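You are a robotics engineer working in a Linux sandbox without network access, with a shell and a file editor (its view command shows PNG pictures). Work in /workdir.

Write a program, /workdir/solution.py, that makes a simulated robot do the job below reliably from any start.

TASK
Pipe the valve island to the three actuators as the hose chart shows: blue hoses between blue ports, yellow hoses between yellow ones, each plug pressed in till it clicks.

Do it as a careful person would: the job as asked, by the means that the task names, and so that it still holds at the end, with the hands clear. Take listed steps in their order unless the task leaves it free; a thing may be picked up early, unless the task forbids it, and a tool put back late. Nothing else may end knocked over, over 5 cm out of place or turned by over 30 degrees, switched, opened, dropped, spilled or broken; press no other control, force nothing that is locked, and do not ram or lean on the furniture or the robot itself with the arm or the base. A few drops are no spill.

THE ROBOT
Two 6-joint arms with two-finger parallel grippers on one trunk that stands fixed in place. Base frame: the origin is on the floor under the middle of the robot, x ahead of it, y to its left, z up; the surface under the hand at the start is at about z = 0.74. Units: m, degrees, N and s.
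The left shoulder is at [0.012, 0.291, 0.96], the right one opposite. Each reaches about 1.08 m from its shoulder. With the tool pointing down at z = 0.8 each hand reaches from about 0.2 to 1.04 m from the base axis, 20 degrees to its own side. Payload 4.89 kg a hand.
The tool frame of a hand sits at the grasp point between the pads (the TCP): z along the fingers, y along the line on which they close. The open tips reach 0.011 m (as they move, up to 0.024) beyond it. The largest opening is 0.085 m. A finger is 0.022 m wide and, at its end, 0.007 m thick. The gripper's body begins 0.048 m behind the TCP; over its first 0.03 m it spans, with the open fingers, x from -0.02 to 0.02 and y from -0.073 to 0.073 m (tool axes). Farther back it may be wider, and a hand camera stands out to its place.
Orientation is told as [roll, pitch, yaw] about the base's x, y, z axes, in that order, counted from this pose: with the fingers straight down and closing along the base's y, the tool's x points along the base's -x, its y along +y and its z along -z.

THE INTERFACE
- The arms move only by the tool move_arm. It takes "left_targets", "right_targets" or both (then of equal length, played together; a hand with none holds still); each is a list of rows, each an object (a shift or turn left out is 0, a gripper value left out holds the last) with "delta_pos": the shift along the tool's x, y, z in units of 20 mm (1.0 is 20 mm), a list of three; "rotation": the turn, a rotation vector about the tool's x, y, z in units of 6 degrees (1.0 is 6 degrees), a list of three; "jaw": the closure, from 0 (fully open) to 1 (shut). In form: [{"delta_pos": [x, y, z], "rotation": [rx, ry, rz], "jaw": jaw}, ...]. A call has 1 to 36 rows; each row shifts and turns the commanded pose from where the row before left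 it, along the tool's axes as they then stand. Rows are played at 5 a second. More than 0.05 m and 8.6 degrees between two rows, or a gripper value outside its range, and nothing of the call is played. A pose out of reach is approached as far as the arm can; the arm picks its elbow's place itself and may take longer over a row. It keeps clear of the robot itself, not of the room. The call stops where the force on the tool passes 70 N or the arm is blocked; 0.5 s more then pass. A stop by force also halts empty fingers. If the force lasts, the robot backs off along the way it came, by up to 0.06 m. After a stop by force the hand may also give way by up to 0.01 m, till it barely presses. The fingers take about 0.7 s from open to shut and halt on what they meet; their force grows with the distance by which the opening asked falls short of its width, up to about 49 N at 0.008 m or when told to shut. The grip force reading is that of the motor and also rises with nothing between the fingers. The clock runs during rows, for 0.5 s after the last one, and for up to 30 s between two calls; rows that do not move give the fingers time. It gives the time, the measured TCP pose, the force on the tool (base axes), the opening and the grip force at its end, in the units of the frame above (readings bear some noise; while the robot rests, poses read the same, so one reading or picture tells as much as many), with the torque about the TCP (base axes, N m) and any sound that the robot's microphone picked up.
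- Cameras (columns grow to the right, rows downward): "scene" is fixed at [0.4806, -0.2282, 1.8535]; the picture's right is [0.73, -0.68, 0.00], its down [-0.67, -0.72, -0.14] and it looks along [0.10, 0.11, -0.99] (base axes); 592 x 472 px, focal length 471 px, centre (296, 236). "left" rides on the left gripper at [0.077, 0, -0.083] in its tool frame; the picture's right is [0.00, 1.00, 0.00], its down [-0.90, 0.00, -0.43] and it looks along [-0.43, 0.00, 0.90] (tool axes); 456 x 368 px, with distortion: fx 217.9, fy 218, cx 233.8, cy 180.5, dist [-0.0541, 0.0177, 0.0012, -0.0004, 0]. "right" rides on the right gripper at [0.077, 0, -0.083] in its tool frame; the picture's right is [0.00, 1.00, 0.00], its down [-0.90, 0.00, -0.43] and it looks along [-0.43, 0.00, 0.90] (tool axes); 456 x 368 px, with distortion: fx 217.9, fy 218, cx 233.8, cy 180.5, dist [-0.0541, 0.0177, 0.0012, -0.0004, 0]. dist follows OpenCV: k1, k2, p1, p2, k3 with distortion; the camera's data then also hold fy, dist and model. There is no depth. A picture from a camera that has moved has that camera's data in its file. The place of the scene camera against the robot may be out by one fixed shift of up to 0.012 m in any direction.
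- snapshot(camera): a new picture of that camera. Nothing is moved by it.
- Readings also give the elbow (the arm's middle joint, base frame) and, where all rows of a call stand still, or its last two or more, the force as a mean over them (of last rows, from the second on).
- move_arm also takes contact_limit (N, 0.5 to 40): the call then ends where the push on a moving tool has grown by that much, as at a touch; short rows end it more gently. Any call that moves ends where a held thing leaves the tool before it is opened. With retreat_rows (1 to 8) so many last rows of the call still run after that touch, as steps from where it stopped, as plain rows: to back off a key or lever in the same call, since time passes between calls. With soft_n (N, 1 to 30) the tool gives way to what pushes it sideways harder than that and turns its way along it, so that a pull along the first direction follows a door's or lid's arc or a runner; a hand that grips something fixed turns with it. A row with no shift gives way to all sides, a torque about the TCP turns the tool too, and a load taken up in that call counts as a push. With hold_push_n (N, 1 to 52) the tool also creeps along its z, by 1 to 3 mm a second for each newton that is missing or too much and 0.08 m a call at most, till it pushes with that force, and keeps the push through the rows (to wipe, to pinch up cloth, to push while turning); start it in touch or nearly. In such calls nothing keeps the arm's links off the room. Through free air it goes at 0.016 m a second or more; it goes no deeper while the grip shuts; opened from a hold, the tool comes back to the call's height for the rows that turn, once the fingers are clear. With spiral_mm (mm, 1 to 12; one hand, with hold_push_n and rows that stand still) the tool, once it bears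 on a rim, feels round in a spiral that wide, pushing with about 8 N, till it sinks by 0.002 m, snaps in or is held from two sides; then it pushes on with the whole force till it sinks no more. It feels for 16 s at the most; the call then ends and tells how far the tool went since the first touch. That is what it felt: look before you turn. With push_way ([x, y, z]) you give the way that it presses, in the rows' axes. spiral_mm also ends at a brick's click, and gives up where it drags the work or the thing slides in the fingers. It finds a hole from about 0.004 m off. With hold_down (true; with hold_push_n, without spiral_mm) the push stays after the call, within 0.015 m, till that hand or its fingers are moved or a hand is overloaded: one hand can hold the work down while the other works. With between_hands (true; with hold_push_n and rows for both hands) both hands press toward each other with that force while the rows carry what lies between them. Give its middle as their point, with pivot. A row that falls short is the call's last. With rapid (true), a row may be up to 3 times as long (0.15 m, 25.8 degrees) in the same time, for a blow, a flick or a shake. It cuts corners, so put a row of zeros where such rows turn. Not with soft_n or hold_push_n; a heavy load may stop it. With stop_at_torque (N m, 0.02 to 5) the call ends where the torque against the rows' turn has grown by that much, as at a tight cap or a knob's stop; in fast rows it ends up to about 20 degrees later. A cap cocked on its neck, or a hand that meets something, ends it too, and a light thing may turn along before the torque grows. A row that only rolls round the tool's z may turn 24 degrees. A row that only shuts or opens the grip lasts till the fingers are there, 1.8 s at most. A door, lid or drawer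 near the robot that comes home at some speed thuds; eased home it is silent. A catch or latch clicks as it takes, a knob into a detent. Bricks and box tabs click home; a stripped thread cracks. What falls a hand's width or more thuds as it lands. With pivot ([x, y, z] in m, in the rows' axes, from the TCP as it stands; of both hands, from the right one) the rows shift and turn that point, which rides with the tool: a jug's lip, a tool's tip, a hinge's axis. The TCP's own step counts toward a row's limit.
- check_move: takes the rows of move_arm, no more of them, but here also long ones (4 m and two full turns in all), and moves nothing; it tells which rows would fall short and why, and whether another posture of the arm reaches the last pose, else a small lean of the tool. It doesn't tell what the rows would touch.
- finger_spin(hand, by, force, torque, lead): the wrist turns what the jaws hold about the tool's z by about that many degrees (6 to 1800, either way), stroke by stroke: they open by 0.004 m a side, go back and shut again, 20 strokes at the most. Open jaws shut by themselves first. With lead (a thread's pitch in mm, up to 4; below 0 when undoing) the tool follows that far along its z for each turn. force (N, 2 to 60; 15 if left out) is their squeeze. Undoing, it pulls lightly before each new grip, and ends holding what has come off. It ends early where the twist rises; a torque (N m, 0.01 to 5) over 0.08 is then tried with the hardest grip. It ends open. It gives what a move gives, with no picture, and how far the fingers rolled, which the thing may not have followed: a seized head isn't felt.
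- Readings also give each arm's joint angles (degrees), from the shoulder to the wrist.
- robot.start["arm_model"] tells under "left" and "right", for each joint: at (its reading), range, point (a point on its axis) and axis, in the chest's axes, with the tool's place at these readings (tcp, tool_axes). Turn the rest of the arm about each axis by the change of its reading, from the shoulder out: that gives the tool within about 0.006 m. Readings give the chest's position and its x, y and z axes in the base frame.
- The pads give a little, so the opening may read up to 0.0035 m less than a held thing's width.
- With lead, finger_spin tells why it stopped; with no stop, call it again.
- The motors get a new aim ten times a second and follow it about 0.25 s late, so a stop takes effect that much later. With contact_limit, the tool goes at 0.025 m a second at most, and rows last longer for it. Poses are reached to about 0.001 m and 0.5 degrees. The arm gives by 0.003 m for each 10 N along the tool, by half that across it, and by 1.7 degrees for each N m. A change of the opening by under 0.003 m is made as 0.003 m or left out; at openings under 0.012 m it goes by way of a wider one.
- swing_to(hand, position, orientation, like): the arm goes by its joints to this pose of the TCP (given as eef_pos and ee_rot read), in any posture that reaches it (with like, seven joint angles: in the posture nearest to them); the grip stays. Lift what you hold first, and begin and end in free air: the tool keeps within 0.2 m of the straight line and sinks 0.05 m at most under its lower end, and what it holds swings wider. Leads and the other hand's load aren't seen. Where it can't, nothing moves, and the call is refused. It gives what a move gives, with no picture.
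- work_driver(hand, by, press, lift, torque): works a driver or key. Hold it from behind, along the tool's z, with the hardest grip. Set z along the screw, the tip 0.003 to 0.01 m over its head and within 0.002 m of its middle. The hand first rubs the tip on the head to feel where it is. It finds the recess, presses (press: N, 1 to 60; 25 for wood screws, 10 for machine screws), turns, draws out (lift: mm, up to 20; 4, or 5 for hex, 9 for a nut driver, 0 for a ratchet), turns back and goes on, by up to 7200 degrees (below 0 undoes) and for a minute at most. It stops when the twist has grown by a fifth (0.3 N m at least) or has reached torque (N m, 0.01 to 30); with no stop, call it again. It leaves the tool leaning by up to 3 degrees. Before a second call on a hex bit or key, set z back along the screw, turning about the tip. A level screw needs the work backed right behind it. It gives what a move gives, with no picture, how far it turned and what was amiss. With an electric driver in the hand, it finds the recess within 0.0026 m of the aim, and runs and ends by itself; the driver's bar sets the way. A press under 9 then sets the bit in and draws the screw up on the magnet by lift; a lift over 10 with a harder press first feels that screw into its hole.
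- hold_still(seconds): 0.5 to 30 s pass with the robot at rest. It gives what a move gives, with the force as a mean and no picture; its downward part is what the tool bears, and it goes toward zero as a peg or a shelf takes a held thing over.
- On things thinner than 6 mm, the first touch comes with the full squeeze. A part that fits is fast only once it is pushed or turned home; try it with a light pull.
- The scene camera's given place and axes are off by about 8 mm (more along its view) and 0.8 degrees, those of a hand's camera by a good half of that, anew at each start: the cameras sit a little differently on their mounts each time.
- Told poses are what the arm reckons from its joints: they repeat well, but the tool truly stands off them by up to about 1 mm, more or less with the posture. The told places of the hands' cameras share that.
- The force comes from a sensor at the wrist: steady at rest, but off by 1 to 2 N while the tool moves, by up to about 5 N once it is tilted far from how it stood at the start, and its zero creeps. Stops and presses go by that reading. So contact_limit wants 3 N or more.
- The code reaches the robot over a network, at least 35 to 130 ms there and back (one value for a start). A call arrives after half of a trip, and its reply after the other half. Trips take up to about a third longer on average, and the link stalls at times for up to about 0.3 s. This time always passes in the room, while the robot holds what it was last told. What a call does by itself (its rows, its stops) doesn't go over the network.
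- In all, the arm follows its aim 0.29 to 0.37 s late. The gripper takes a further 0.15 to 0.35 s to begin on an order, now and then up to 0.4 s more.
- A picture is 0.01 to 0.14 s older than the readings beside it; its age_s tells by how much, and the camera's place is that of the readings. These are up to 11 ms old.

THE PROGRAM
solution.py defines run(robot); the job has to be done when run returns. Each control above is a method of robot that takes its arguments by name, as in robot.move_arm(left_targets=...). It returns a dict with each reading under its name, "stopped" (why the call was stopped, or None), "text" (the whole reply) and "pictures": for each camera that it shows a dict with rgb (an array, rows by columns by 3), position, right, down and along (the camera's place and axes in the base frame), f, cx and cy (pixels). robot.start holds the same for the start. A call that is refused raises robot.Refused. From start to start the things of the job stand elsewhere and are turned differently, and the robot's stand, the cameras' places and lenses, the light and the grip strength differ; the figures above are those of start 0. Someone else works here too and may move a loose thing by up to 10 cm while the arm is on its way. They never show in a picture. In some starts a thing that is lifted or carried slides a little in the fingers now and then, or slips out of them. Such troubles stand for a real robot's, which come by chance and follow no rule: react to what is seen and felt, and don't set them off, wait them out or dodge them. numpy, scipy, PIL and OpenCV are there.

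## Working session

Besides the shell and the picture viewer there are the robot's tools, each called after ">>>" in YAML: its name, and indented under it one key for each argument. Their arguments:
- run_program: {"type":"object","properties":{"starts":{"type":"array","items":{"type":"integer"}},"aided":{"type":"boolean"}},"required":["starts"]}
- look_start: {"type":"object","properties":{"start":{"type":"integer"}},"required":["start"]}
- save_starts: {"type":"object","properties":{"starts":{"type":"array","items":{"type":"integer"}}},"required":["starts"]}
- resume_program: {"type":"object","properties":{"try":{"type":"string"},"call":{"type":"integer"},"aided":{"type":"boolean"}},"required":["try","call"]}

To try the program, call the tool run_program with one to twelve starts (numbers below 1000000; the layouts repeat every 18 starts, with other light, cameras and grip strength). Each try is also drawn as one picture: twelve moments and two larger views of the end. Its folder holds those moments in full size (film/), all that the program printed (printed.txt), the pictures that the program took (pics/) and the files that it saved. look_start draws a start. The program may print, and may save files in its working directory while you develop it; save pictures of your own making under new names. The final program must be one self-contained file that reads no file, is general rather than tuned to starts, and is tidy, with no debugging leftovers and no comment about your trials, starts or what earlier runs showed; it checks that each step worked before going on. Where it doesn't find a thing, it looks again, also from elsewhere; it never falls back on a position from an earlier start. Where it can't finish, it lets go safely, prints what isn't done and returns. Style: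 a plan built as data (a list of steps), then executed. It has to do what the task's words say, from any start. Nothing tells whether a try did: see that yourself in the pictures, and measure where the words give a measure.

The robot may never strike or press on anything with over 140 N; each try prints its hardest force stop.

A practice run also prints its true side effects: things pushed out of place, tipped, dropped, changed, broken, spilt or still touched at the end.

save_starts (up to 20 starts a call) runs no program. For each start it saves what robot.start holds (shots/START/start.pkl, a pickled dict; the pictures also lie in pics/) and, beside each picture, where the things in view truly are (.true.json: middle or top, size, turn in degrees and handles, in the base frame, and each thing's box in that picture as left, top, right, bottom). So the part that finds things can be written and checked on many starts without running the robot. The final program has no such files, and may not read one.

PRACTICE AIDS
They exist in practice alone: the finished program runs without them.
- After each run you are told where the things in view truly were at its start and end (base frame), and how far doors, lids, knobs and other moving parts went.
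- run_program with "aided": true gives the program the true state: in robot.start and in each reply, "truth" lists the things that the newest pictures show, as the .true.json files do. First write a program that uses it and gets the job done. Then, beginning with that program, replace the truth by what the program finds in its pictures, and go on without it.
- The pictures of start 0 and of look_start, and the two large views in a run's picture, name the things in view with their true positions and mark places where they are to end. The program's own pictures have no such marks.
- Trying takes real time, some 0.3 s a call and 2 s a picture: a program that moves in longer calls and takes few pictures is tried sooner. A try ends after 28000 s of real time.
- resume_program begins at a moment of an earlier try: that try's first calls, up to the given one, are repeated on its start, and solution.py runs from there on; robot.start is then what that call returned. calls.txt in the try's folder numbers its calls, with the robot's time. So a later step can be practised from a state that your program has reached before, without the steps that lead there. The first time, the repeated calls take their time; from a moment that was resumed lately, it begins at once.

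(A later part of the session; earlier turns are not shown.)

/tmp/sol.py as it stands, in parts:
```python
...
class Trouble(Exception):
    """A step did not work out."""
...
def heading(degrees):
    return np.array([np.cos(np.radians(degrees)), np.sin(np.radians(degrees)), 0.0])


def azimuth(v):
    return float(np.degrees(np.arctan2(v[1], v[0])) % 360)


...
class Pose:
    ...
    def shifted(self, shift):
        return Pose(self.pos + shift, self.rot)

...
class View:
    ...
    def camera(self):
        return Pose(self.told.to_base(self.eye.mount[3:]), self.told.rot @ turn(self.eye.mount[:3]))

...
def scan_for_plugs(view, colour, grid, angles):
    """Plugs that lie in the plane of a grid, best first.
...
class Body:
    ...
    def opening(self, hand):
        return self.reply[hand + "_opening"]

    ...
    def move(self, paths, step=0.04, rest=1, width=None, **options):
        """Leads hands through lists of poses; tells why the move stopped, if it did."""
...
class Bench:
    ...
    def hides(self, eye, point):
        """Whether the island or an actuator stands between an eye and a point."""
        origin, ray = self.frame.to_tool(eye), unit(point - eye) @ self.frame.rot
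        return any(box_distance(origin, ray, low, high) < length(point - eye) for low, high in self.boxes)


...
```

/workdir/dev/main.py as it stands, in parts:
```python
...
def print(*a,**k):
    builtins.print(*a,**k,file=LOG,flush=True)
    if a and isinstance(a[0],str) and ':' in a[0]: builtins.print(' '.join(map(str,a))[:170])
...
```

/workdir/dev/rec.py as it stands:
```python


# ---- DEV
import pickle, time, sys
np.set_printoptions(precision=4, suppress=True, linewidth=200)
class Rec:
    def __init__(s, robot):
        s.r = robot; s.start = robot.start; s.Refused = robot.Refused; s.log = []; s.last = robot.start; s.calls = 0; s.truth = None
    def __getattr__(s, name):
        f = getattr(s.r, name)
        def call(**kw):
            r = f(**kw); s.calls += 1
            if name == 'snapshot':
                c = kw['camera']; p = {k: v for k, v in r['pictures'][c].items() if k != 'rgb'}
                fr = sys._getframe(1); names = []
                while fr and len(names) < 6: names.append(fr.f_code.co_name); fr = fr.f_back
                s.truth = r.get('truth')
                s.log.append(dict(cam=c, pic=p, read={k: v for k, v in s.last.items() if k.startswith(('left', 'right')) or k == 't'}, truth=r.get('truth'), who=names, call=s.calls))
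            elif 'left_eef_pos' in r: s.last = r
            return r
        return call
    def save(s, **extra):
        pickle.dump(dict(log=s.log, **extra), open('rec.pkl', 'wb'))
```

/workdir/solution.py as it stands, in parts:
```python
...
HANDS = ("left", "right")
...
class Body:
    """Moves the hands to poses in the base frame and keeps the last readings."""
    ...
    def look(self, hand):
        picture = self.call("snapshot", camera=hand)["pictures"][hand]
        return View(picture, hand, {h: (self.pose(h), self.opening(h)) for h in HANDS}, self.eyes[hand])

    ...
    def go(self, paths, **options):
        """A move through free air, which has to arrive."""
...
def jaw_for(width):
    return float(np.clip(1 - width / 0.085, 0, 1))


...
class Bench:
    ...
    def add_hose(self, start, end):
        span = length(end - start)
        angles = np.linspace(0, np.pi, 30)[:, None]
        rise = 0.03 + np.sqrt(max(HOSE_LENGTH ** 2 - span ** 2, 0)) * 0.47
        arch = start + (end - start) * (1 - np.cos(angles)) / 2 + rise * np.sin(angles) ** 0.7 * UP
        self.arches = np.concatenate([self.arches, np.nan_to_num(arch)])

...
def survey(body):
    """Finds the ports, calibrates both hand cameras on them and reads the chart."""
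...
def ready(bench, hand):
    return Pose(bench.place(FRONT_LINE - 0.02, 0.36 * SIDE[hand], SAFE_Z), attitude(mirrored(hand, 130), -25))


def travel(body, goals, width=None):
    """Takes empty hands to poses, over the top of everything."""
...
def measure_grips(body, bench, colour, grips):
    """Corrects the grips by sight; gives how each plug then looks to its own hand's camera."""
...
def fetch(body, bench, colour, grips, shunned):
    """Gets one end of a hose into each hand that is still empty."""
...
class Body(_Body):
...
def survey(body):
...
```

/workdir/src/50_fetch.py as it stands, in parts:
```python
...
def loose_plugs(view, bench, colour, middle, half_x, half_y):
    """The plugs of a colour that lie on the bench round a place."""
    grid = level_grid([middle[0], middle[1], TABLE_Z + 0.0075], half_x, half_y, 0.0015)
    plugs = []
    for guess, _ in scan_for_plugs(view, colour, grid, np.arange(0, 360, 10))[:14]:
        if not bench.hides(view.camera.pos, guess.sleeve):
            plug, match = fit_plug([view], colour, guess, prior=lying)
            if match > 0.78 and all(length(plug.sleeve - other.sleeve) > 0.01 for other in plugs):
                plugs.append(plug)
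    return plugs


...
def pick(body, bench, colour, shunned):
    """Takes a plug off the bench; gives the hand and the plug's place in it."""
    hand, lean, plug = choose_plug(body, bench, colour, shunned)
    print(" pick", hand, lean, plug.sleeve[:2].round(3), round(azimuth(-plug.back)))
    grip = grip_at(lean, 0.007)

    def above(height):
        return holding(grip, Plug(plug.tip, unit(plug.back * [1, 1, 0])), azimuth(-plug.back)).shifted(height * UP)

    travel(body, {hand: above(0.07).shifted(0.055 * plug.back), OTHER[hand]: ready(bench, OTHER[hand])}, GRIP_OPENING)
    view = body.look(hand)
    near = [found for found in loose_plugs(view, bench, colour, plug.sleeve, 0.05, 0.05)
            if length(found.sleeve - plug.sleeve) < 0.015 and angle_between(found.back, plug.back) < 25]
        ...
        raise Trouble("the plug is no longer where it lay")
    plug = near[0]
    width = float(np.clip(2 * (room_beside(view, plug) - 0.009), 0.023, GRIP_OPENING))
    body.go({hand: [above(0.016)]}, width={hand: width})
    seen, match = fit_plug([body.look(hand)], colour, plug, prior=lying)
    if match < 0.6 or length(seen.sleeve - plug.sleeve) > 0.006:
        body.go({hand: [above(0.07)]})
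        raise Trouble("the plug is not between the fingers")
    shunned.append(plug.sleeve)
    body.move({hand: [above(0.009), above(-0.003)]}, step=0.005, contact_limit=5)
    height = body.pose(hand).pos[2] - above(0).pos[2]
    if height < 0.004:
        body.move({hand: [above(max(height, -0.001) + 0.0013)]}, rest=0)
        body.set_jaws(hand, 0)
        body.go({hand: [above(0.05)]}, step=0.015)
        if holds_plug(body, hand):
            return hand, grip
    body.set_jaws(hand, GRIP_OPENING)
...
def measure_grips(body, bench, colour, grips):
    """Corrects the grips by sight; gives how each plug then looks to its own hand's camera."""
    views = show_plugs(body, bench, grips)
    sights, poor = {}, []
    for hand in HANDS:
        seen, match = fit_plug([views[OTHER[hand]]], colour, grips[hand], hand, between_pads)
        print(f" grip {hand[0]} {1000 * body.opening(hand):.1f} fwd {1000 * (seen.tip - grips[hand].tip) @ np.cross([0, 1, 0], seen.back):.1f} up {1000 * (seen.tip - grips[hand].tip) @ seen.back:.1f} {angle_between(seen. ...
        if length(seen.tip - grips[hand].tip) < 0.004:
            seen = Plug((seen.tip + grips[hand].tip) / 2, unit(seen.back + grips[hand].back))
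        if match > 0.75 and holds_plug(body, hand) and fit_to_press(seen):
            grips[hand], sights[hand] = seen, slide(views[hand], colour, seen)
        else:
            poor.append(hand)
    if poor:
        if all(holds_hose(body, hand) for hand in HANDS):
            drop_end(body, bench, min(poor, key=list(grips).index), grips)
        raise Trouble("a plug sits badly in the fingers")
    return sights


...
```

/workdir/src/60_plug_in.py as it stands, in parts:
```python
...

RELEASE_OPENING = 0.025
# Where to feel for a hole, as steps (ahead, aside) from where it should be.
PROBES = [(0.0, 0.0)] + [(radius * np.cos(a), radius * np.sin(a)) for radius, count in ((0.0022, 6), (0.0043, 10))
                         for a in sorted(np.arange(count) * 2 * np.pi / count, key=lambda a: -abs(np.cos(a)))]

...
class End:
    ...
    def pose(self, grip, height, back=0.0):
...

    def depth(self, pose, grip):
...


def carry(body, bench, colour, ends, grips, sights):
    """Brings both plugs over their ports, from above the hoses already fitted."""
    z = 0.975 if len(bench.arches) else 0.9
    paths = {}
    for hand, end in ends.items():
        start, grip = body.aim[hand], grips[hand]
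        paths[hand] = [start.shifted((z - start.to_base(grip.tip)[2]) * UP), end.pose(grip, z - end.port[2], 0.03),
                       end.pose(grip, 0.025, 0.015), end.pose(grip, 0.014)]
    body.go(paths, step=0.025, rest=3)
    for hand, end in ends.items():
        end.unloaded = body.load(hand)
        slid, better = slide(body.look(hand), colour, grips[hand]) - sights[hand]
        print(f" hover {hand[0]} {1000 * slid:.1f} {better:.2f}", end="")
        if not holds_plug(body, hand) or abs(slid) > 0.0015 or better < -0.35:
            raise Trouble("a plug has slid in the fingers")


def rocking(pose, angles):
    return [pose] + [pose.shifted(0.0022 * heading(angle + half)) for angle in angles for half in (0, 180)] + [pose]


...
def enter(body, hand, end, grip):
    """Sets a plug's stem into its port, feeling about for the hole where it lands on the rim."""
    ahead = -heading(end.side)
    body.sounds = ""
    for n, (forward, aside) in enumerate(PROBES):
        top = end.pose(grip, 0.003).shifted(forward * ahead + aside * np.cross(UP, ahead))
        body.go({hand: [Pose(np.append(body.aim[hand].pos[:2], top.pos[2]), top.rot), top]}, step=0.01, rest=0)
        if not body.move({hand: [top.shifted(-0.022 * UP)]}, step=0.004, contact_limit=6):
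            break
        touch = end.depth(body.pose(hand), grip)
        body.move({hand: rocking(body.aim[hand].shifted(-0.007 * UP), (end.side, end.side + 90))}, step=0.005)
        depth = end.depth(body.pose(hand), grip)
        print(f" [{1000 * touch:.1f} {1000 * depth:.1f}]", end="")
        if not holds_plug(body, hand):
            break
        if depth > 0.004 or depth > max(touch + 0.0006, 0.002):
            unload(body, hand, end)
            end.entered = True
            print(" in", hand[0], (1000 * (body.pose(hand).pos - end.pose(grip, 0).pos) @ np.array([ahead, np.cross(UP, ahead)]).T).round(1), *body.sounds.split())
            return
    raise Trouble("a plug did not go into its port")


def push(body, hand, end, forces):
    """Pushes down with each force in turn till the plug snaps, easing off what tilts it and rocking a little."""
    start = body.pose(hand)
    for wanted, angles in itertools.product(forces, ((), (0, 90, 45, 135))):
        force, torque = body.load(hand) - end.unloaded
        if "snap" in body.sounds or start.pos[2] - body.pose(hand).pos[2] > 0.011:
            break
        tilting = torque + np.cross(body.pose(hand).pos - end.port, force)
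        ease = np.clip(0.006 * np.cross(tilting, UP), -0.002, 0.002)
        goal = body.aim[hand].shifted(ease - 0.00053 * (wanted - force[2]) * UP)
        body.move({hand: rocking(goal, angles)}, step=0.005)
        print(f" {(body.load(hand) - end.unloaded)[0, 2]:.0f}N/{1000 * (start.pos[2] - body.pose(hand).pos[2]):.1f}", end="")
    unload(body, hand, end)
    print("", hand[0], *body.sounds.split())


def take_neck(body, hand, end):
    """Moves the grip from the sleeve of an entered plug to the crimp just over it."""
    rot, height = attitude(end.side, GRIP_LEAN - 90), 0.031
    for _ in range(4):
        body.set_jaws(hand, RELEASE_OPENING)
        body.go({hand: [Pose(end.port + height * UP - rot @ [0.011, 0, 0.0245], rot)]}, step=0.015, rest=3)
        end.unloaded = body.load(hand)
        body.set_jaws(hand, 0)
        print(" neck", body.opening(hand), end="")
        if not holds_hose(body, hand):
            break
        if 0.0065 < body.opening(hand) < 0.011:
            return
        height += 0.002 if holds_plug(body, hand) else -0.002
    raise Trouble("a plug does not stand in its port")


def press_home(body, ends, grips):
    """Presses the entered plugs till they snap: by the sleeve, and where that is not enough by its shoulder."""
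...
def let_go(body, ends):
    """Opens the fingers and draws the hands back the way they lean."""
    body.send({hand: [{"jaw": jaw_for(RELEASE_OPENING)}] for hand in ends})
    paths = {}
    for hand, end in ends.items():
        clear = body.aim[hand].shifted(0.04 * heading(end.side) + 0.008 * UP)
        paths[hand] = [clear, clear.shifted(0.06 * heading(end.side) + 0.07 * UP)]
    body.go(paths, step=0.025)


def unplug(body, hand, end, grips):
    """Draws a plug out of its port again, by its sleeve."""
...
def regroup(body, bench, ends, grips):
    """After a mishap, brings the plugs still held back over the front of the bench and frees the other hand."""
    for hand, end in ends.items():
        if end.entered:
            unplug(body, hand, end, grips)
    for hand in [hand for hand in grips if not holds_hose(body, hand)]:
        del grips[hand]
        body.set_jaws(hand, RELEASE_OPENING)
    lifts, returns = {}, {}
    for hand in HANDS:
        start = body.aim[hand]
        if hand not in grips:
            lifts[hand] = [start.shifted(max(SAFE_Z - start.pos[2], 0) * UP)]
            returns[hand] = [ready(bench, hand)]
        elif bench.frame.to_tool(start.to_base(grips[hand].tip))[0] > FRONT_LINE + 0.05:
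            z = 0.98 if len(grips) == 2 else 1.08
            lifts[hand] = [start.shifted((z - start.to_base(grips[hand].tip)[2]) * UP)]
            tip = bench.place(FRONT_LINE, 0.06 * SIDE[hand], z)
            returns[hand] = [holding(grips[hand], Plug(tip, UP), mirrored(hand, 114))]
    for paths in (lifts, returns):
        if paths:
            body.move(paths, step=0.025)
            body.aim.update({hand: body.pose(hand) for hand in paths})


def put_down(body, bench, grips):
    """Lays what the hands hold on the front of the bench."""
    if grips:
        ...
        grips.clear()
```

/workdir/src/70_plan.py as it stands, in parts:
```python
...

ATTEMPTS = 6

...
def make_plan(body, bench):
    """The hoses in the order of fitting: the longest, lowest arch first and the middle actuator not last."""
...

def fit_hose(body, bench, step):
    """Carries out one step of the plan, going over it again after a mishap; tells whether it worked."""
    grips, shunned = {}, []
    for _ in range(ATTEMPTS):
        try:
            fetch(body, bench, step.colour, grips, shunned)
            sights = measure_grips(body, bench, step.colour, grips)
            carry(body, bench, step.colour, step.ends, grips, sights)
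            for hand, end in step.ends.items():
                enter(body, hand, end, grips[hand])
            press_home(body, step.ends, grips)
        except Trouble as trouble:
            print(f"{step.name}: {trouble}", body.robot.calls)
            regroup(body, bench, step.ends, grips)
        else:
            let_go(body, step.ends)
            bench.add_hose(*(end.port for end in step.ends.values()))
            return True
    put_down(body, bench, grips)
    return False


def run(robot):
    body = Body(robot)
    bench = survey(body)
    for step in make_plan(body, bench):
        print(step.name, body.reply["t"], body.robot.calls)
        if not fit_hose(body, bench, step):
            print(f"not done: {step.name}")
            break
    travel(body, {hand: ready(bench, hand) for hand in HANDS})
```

```bash
cd /workdir && grep -oh "<[^>]*>" runs/02[12]_*/log.txt | sed 's/@[0-9]*//' | sort | uniq -c; grep -h ":" runs/02[12]_*/log.txt | sed 's/.*valve [0-9]: //; s/ [0-9]*$//' | sort | uniq -c; cat runs/022_start15/log.txt
```

```text
      1 <STOP stopped in row 10 (right hand): the held thing left the tool >
      1 <STOP stopped in row 4 (left hand): the held thing left the tool;  >
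      1 <STOP stopped in row 4 (right hand): the held thing left the tool; >
      1 <STOP stopped in row 5 (right hand): the force on the tool passed  >
      1 <STOP stopped in row 7 (right hand): the held thing left the tool; >
      1 <STOP stopped in row 8 (right hand): the held thing left the tool; >
      1 <STOP stopped in row 9 (right hand): the held thing left the tool; >
      1 <thud  go>
      1  neck 0.0091 32N/0.2<STOP stopped in row 5 (right hand): the force on the tool passed  @681> 2N/0.3 38N/0.5 37N/5.8 r snap
      1 a move was stopped: stopped in row 10 (right hand): the held thing left the tool; the commanded pose is now the measured one
      1 a move was stopped: stopped in row 4 (left hand): the held thing left the tool; the commanded pose is now the measured one
      1 a move was stopped: stopped in row 4 (right hand): the held thing left the tool; the commanded pose is now the measured one
      1 a move was stopped: stopped in row 7 (right hand): the held thing left the tool; the commanded pose is now the measured one
      1 a move was stopped: stopped in row 8 (right hand): the held thing left the tool; the commanded pose is now the measured one
      1 a move was stopped: stopped in row 9 (right hand): the held thing left the tool; the commanded pose is now the measured one
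      5 a plug did not go into its port
      1 a plug has slid in the fingers
      6 a plug is stuck at the mouth of its port
      2 a plug sits badly in the fingers
      1 not done: yellow hose of valve
      6 the plug is no longer where it lay
yellow hose of valve 3 46.1 68
 pick right 50 [ 0.851 -0.48 ] 263
 grip l 14.1 fwd -1.3 up 2.2 3deg m0.94 grip r 16.0 fwd 0.5 up 1.8 2deg m0.95 hover r -0.0 0.03 hover l -0.1 0.06 [3.7 3.9] [1.9 3.6] in r [1.3 0.2]
 [0.9 1.0] [1.6 4.3] in l [ 0.  -0.3]
 24N/1.3 29N/1.6 r
yellow hose of valve 3: a plug is stuck at the mouth of its port 115
 grip l 14.1 fwd -0.9 up 1.3 1deg m0.93 grip r 15.6 fwd -2.9 up -0.2 5deg m0.90 hover r -0.1 0.05 hover l -0.3 0.02 [1.1 1.0] [3.5 4.6] in r [ 3.1 -0.3]
 [2.5 3.7] in l [-0.6 -0.7]
 22N/3.1 25N/6.1 r
 21N/2.8 29N/3.1 l
yellow hose of valve 3: a plug is stuck at the mouth of its port 143
 grip l 14.1 fwd -0.9 up 0.1 0deg m0.93 grip r 14.1 fwd -4.7 up -0.9 4deg m0.85<STOP stopped in row 4 (right hand): the held thing left the tool; @152>yellow hose of valve 3: a move was stopped: stopped in row 4 (right hand): the held thing left the tool; the commanded pose is now the measured one 152
<STOP stopped in row 9 (right hand): the held thing left the tool; @165>yellow hose of valve 3: a move was stopped: stopped in row 9 (right hand): the held thing left the tool; the commanded pose is now the measured one 165
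 grip l 14.1 fwd -0.9 up 0.0 1deg m0.96 grip r 16.0 fwd -0.7 up 0.5 2deg m0.87 hover r -0.1 0.01 hover l -0.8 0.01 [3.1 3.5] [1.6 3.4] in r [0.3 0.3]
 [3.4 3.8] [0.3 0.3] [0.2 0.3] [1.7 3.4] in l [-0.4 -1. ]
 22N/3.3 27N/5.3 r
 19N/3.9 26N/5.3 l
 neck 0.0087 33N/0.2 30N/4.3 r snap
 neck 0.008 32N/0.4 28N/4.7 l snap
blue hose of valve 3 312.6 224
 pick left 50 [0.869 0.42 ] 94
 grip l 16.0 fwd -0.1 up 0.6 1deg m0.91 grip r 14.1 fwd -0.6 up 0.3 2deg m0.85 hover r 0.3 0.00 hover l -0.1 0.00 [0.4 0.4] [0.3 0.3] [0.4 0.3] [3.1 3.8] in r [-0.9 -0.4]
 [4.5 4.6] in l [-0.2 -0.9]
 21N/2.6 26N/4.6 r
 19N/5.0 26N/6.6 l
 neck 0.0091 32N/0.2 34N/0.5 44N/0.6 44N/0.9 53N/1.0 48N/4.9 r snap
 neck 0.0076 32N/0.6 29N/4.9 l snap
blue hose of valve 1 435.5 295
 pick left 50 [0.734 0.422] 88
 grip l 16.0 fwd -0.7 up 0.2 1deg m0.91 grip r 14.1 fwd -0.1 up -1.1 2deg m0.86 hover l -0.3 0.11 hover r -0.3 -0.02 [3.8 4.0] [0.7 0.7] [3.3 3.5] [3.6 3.9] [0.7 0.6] [1.0 1.1] [0.7 0.8] [0.5 0.6] [0.8 0.8] [0.9 0.9] [0.7 0.8] [0.9 0.9] [1.0 1.0] [1.0 1.1] [1.1 1.0] [1.2 1.2] [0.9 0.9]blue hose of valve 1: a plug did not go into its port 374
<STOP stopped in row 7 (right hand): the held thing left the tool; @377>blue hose of valve 1: a move was stopped: stopped in row 7 (right hand): the held thing left the tool; the commanded pose is now the measured one 377
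 grip l 16.0 fwd -1.6 up 0.5 3deg m0.90 grip r 15.2 fwd -0.8 up 0.6 2deg m0.80 hover l 0.2 0.10 hover r 0.2 0.02 [3.0 4.2] in l [ 0.3 -0.4]
 [3.5 3.7] [0.4 0.4] [3.2 3.5] [0.4 0.4] [0.3 0.4] [0.3 0.3] [3.1 3.4] [0.4 0.5] [0.3 0.3] [0.4 0.4] [0.7 0.7] [0.6 0.5] [0.5 0.5] [0.4 0.5] [0.6 0.6] [0.6 0.6] [0.4 0.4]blue hose of valve 1: a plug did not go into its port 455
 grip l 15.6 fwd -1.8 up 0.3 2deg m0.90 grip r 13.7 fwd 0.1 up 0.1 1deg m0.89 hover l 0.2 0.11 hover r -0.6 -0.02 [2.8 4.3] in l [-0.1 -0.4]
 [2.7 3.6] in r [-1.7  0.6]
 23N/2.5 25N/5.4 l
 24N/1.5 28N/1.8 r
blue hose of valve 1: a plug is stuck at the mouth of its port 479
 grip l 14.1 fwd -4.0 up -0.3 5deg m0.91 grip r 14.1 fwd 2.9 up 0.3 5deg m0.92 hover l -0.4 0.12 hover r 0.3 -0.01 [0.8 0.9] [0.8 0.8] [3.7 4.1] in l [-1.9 -0.5]
 [2.8 2.9] [0.1 0.1] [3.4 3.4] [0.3 0.3] [0.3 0.3] [0.3 0.3] [3.3 3.4] [0.1 0.1] [0.3 0.3] [0.2 0.2] [0.3 0.3] [0.3 0.3] [0.3 0.1] [-0.1 -0.0] [0.3 0.2] [0.4 0.4] [0.5 0.4]blue hose of valve 1: a plug did not go into its port 551
 grip l 14.1 fwd 0.1 up 0.1 0deg m0.91 grip r 14.1 fwd 0.6 up 0.1 1deg m0.91 hover l -0.3 0.06 hover r -0.2 0.01 [2.9 3.8] in l [-1.7 -0.4]
 [2.7 3.0] [0.2 0.2] [2.8 3.2] [0.4 0.4] [0.5 3.2] in r [-0.6  0.6]
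 21N/3.0 26N/5.0 l
 22N/3.1 28N/3.7 r
 neck 0.0084 31N/0.2 35N/0.7 43N/0.8 38N/5.1 l snap
 neck 0.0091 30N/0.1 33N/1.1 43N/1.2 40N/6.3 r snap
yellow hose of valve 1 963.7 605
 pick right 50 [ 0.68  -0.499] 272
<thud @618 go><STOP stopped in row 10 (right hand): the held thing left the tool @618>yellow hose of valve 1: a move was stopped: stopped in row 10 (right hand): the held thing left the tool; the commanded pose is now the measured one 618
 pick right 50 [ 0.687 -0.574] 273
 grip l 14.1 fwd -2.1 up 1.4 1deg m0.98 grip r 16.0 fwd 1.2 up 0.8 0deg m0.94 hover l 0.4 0.09 hover r -0.0 -0.03 [2.4 3.5] in l [-0.9 -0.7]
 [2.5 3.4] in r [1.  0.3]
 20N/3.7 28N/5.1 l
 18N/4.6 28N/5.1 r
 neck 0.0084 32N/0.3 28N/4.9 l snap
 neck 0.0091 32N/0.2<STOP stopped in row 5 (right hand): the force on the tool passed  @681> 2N/0.3 38N/0.5 37N/5.8 r snap
blue hose of valve 2 1097.0 686
 pick left 50 [0.699 0.353] 89
 grip l 16.0 fwd -0.5 up 0.2 1deg m0.91 grip r 14.1 fwd -3.2 up 0.3 4deg m0.81 hover l -0.1 0.08 hover r -0.8 0.10 [0.6 0.6] [0.5 0.5] [4.5 6.1] in l [-2.  -0.6]
 [-0.3 -0.3] [2.9 3.7] in r [2.5 0.8]
 22N/2.3 23N/7.3 l snap
 24N/3.9 29N/4.1 r
 neck 0.0087 33N/0.1 30N/4.6 r snap
yellow hose of valve 2 1198.4 747
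 pick right 50 [ 0.816 -0.383] 273
 grip l 14.1 fwd -3.1 up 2.3 0deg m0.98 grip r 16.0 fwd 1.8 up 1.5 0deg m0.97 hover l 1.2 0.10 hover r 0.1 -0.04 [0.9 0.9] [5.4 6.6] in l [ 1.5 -0.5]
 [2.6 4.1] in r [0.2 0.8]
 21N/2.4 22N/6.3 l snap
 20N/4.5 26N/6.0 r
 neck 0.0087 34N/0.2 36N/0.8 42N/0.9 42N/2.7 48N/5.2 r snap
```

```bash
cd /workdir; grep -rhoi "heard[^\n]\{0,60\}" runs/0[01]*/printed.txt 2>/dev/null | sort | uniq -c | sort -rn | head; grep -rh "pop" runs/0*/printed.txt runs/0*/log.txt runs/0*/calls.txt 2>/dev/null | head -5
```

```text
      2 heard': 's
      1 heard': 'pop'}
 t 60.5 [0.683, -0.2473, 0.8707] [0.4, -40.2, 44.5] F [-0.9, 0.4, 0.1] o 0.0076 48.6 {'heard': 'pop'}
unplug left 0.0139 [-0.3 -0.8 -0.3] ['pop']
unplug right 0.0139 [-0.6  0.6  0. ] ['pop']
```

```bash
cd /workdir && ls runs/022_start8 runs/022_start8/film; cat runs/022_start8/printed.txt | head -40; tail -5 runs/022_start8/calls.txt
```

```text
runs/022_start8:
calls.txt
film
film.png
log.txt
pics
printed.txt
rec.pkl
solution.py

runs/022_start8/film:
00_0s.png
01_38s.png
02_77s.png
03_112s.png
04_164s.png
05_231s.png
06_292s.png
07_403s.png
08_555s.png
09_687s.png
10_805s.png
11_877s.png
yellow hose of valve 3: a plug is stuck at the mouth of its port 96
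yellow hose of valve 3: a plug is stuck at the mouth of its port 121
blue hose of valve 1: a plug did not go into its port 297
<STOP stopped in row 4 (left hand): the held thing left the tool;  @435>
blue hose of valve 2: a move was stopped: stopped in row 4 (left hand): the held thing left the tool; the commanded pose is now the measured one 435
541 869.9 s move_arm
542 871.2 s move_arm
543 873.3 s move_arm
544 876.9 s move_arm
545 876.9 s snapshot
```

```bash
cd /workdir && python3 - <<'E'
import re
def sub(f,a,b,n=1):
    s=open(f).read(); assert s.count(a)>=1,(f,a); open(f,'w').write(s.replace(a,b) if n==0 else s.replace(a,b,n))
f='src/50_fetch.py'
sub(f,'''    for guess, _ in scan_for_plugs(view, colour, grid, np.arange(0, 360, 10))[:14]:
        if not bench.hides(view.camera.pos, guess.sleeve):''','''    for guess, score in scan_for_plugs(view, colour, grid, np.arange(0, 360, 10))[:14]:
        if score > 0.52 and not bench.hides(view.camera.pos, guess.sleeve):''')
sub(f,'''round(azimuth(-plug.back)))
    grip''','''round(azimuth(-plug.back)))  # DBG
    shunned.append(plug.sleeve)
    grip''')
sub(f,'''    shunned.append(plug.sleeve)
    body.move({hand: [above(0.009)''','''    body.move({hand: [above(0.009)''')
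sub(f,'''m{match:.2f}", end="")''','''m{match:.2f}", end="")  # DBG''')
f='src/60_plug_in.py'
sub(f,'''{better:.2f}", end="")''','''{better:.2f}", end="")  # DBG''')
sub(f,'''def rocking(pose, angles):
    return [pose] + [pose.shifted(0.0022 * heading(angle + half)) for angle in angles for half in (0, 180)] + [pose]''',
'''def rocking(pose, angles, sway=SWAYS[0]):
    return [pose] + [pose.shifted(sway * heading(angle + half)) for angle in angles for half in (0, 180)] + [pose]''')
sub(f,'''RELEASE_OPENING = 0.025
''','''RELEASE_OPENING = 0.025
SWAYS = (0.0022, 0.0035, 0.005)
''')
sub(f,'''    body.sounds = ""
    for n, (forward, aside) in enumerate(PROBES):''','''    body.sounds, rim = "", 0.0003
    for forward, aside in PROBES:''')
sub(f,'''{1000 * depth:.1f}]", end="")''','''{1000 * depth:.1f}]", end="")  # DBG''')
sub(f,'''        if depth > 0.004 or depth > max(touch + 0.0006, 0.002):''','''        if depth > rim + 0.002:''')
sub(f,'''*body.sounds.split())
            return
''','''*body.sounds.split())  # DBG
            return
        rim = depth
''')
sub(f,'''        touch = end.depth(body.pose(hand), grip)
''','''        touch = end.depth(body.pose(hand), grip)  # DBG
''')
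sub(f,'def push(body, hand, end, forces):','def push(body, hand, end, forces, sway=SWAYS[0]):')
sub(f,'rocking(goal, angles)}, step=0.005)','rocking(goal, angles, sway)}, step=2.3 * sway)')
sub(f,'''pos[2]):.1f}", end="")''','''pos[2]):.1f}", end="")  # DBG''')
sub(f,'''    print("", hand[0], *body.sounds.split())''','''    print("", hand[0], *body.sounds.split())  # DBG''')
sub(f,'''body.opening(hand), end="")''','''body.opening(hand), end="")  # DBG''')
sub(f,'''def take_neck(''','''def push_by_sleeve(body, hand, end, grip):
    """Pushes an entered plug on till it snaps or is deep enough to stand by itself."""
    body.sounds = ""
    for sway in SWAYS:
        push(body, hand, end, (30,), sway)
        print(f" depth {1000 * end.depth(body.pose(hand), grip):.1f}", end="")  # DBG
        if end.snapped or end.depth(body.pose(hand), grip) > 0.005:
            return
    raise Trouble("a plug is stuck at the mouth of its port")


def take_neck(''')
sub(f,'''            body.sounds = ""
            push(body, hand, end, (30,))
            if not end.snapped and end.depth(body.pose(hand), grips[hand]) < 0.005:
                raise Trouble("a plug is stuck at the mouth of its port")
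''','''            push_by_sleeve(body, hand, end, grips[hand])
''')
E
grep -n "print" src/*.py | grep -v DBG
```

```text
src/70_plan.py:54:            print(f"{step.name}: {trouble}", body.robot.calls)
src/70_plan.py:68:        print(step.name, body.reply["t"], body.robot.calls)
src/70_plan.py:70:            print(f"not done: {step.name}")
```

```bash
cd /workdir && python3 - <<'E'
def sub(f,a,b):
    s=open(f).read(); assert s.count(a)==1,(f,a); open(f,'w').write(s.replace(a,b))
f='src/60_plug_in.py'
sub(f,'        rim = depth\n','        rim = min(rim, depth)\n')
sub(f,'''PROBES = [(0.0, 0.0)] + [(radius * np.cos(a), radius * np.sin(a)) for radius, count in ((0.0022, 6), (0.0043, 10))
                         for a in sorted(np.arange(count) * 2 * np.pi / count, key=lambda a: -abs(np.cos(a)))]''',
'''PROBES = [(radius * np.cos(a), radius * np.sin(a)) for radius, count in ((0, 1), (0.0022, 6), (0, 1), (0.0043, 10))
          for a in sorted(np.arange(count) * 2 * np.pi / count, key=lambda a: -abs(np.cos(a)))]''')
sub(f,'''    body.go(paths, step=0.025)


def unplug''','''    body.move(paths, step=0.025)


def unplug''')
f='src/70_plan.py'
s=open(f).read()
s=s[:s.index('def fit_hose')].replace('ATTEMPTS = 6','ATTEMPTS = 12')+'''def fit_hose(body, bench, step):
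    """Carries out one step of the plan, going over it again after a mishap; tells whether it worked."""
    print(step.name, body.reply["t"], body.robot.calls)  # DBG
    grips, shunned = {}, []
    for _ in range(ATTEMPTS):
        try:
            fetch(body, bench, step.colour, grips, shunned)
            sights = measure_grips(body, bench, step.colour, grips)
            carry(body, bench, step.colour, step.ends, grips, sights)
            for hand, end in step.ends.items():
                enter(body, hand, end, grips[hand])
            press_home(body, step.ends, grips)
        except Trouble as trouble:
            print(f"{step.name}: {trouble}")
            print(" at call", body.robot.calls)  # DBG
            regroup(body, bench, step.ends, grips)
        else:
            let_go(body, step.ends)
            [body.look(hand) for hand in HANDS]  # DBG
            bench.add_hose(*(end.port for end in step.ends.values()))
            return True
    put_down(body, bench, grips)
    return False


def run(robot):
    body = Body(robot)
    undone = ["all hoses"]
    try:
        bench = survey(body)
        plan = make_plan(body, bench)
        undone = [step.name for step in plan]
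        for step in plan:
            if fit_hose(body, bench, step):
                undone.remove(step.name)
        travel(body, {hand: ready(bench, hand) for hand in HANDS})
    except Trouble as trouble:
        print(f"giving up: {trouble}")
        robot.move_arm(**{hand + "_targets": [{"jaw": jaw_for(RELEASE_OPENING)}] for hand in HANDS})
    print("not done: " + ", ".join(undone) if undone else "done: all plugs were heard to snap home")
'''
open(f,'w').write(s)
E
cat > build.sh <<'E'
#!/bin/bash
cd /workdir
if [ -n "$1" ]; then cat src/*.py dev/rec.py dev/$1.py > solution.py; else cat src/*.py | grep -v '# DBG$' > solution.py; fi
python3 -m py_compile solution.py
E
./build.sh main
```

```text
(no output)
```

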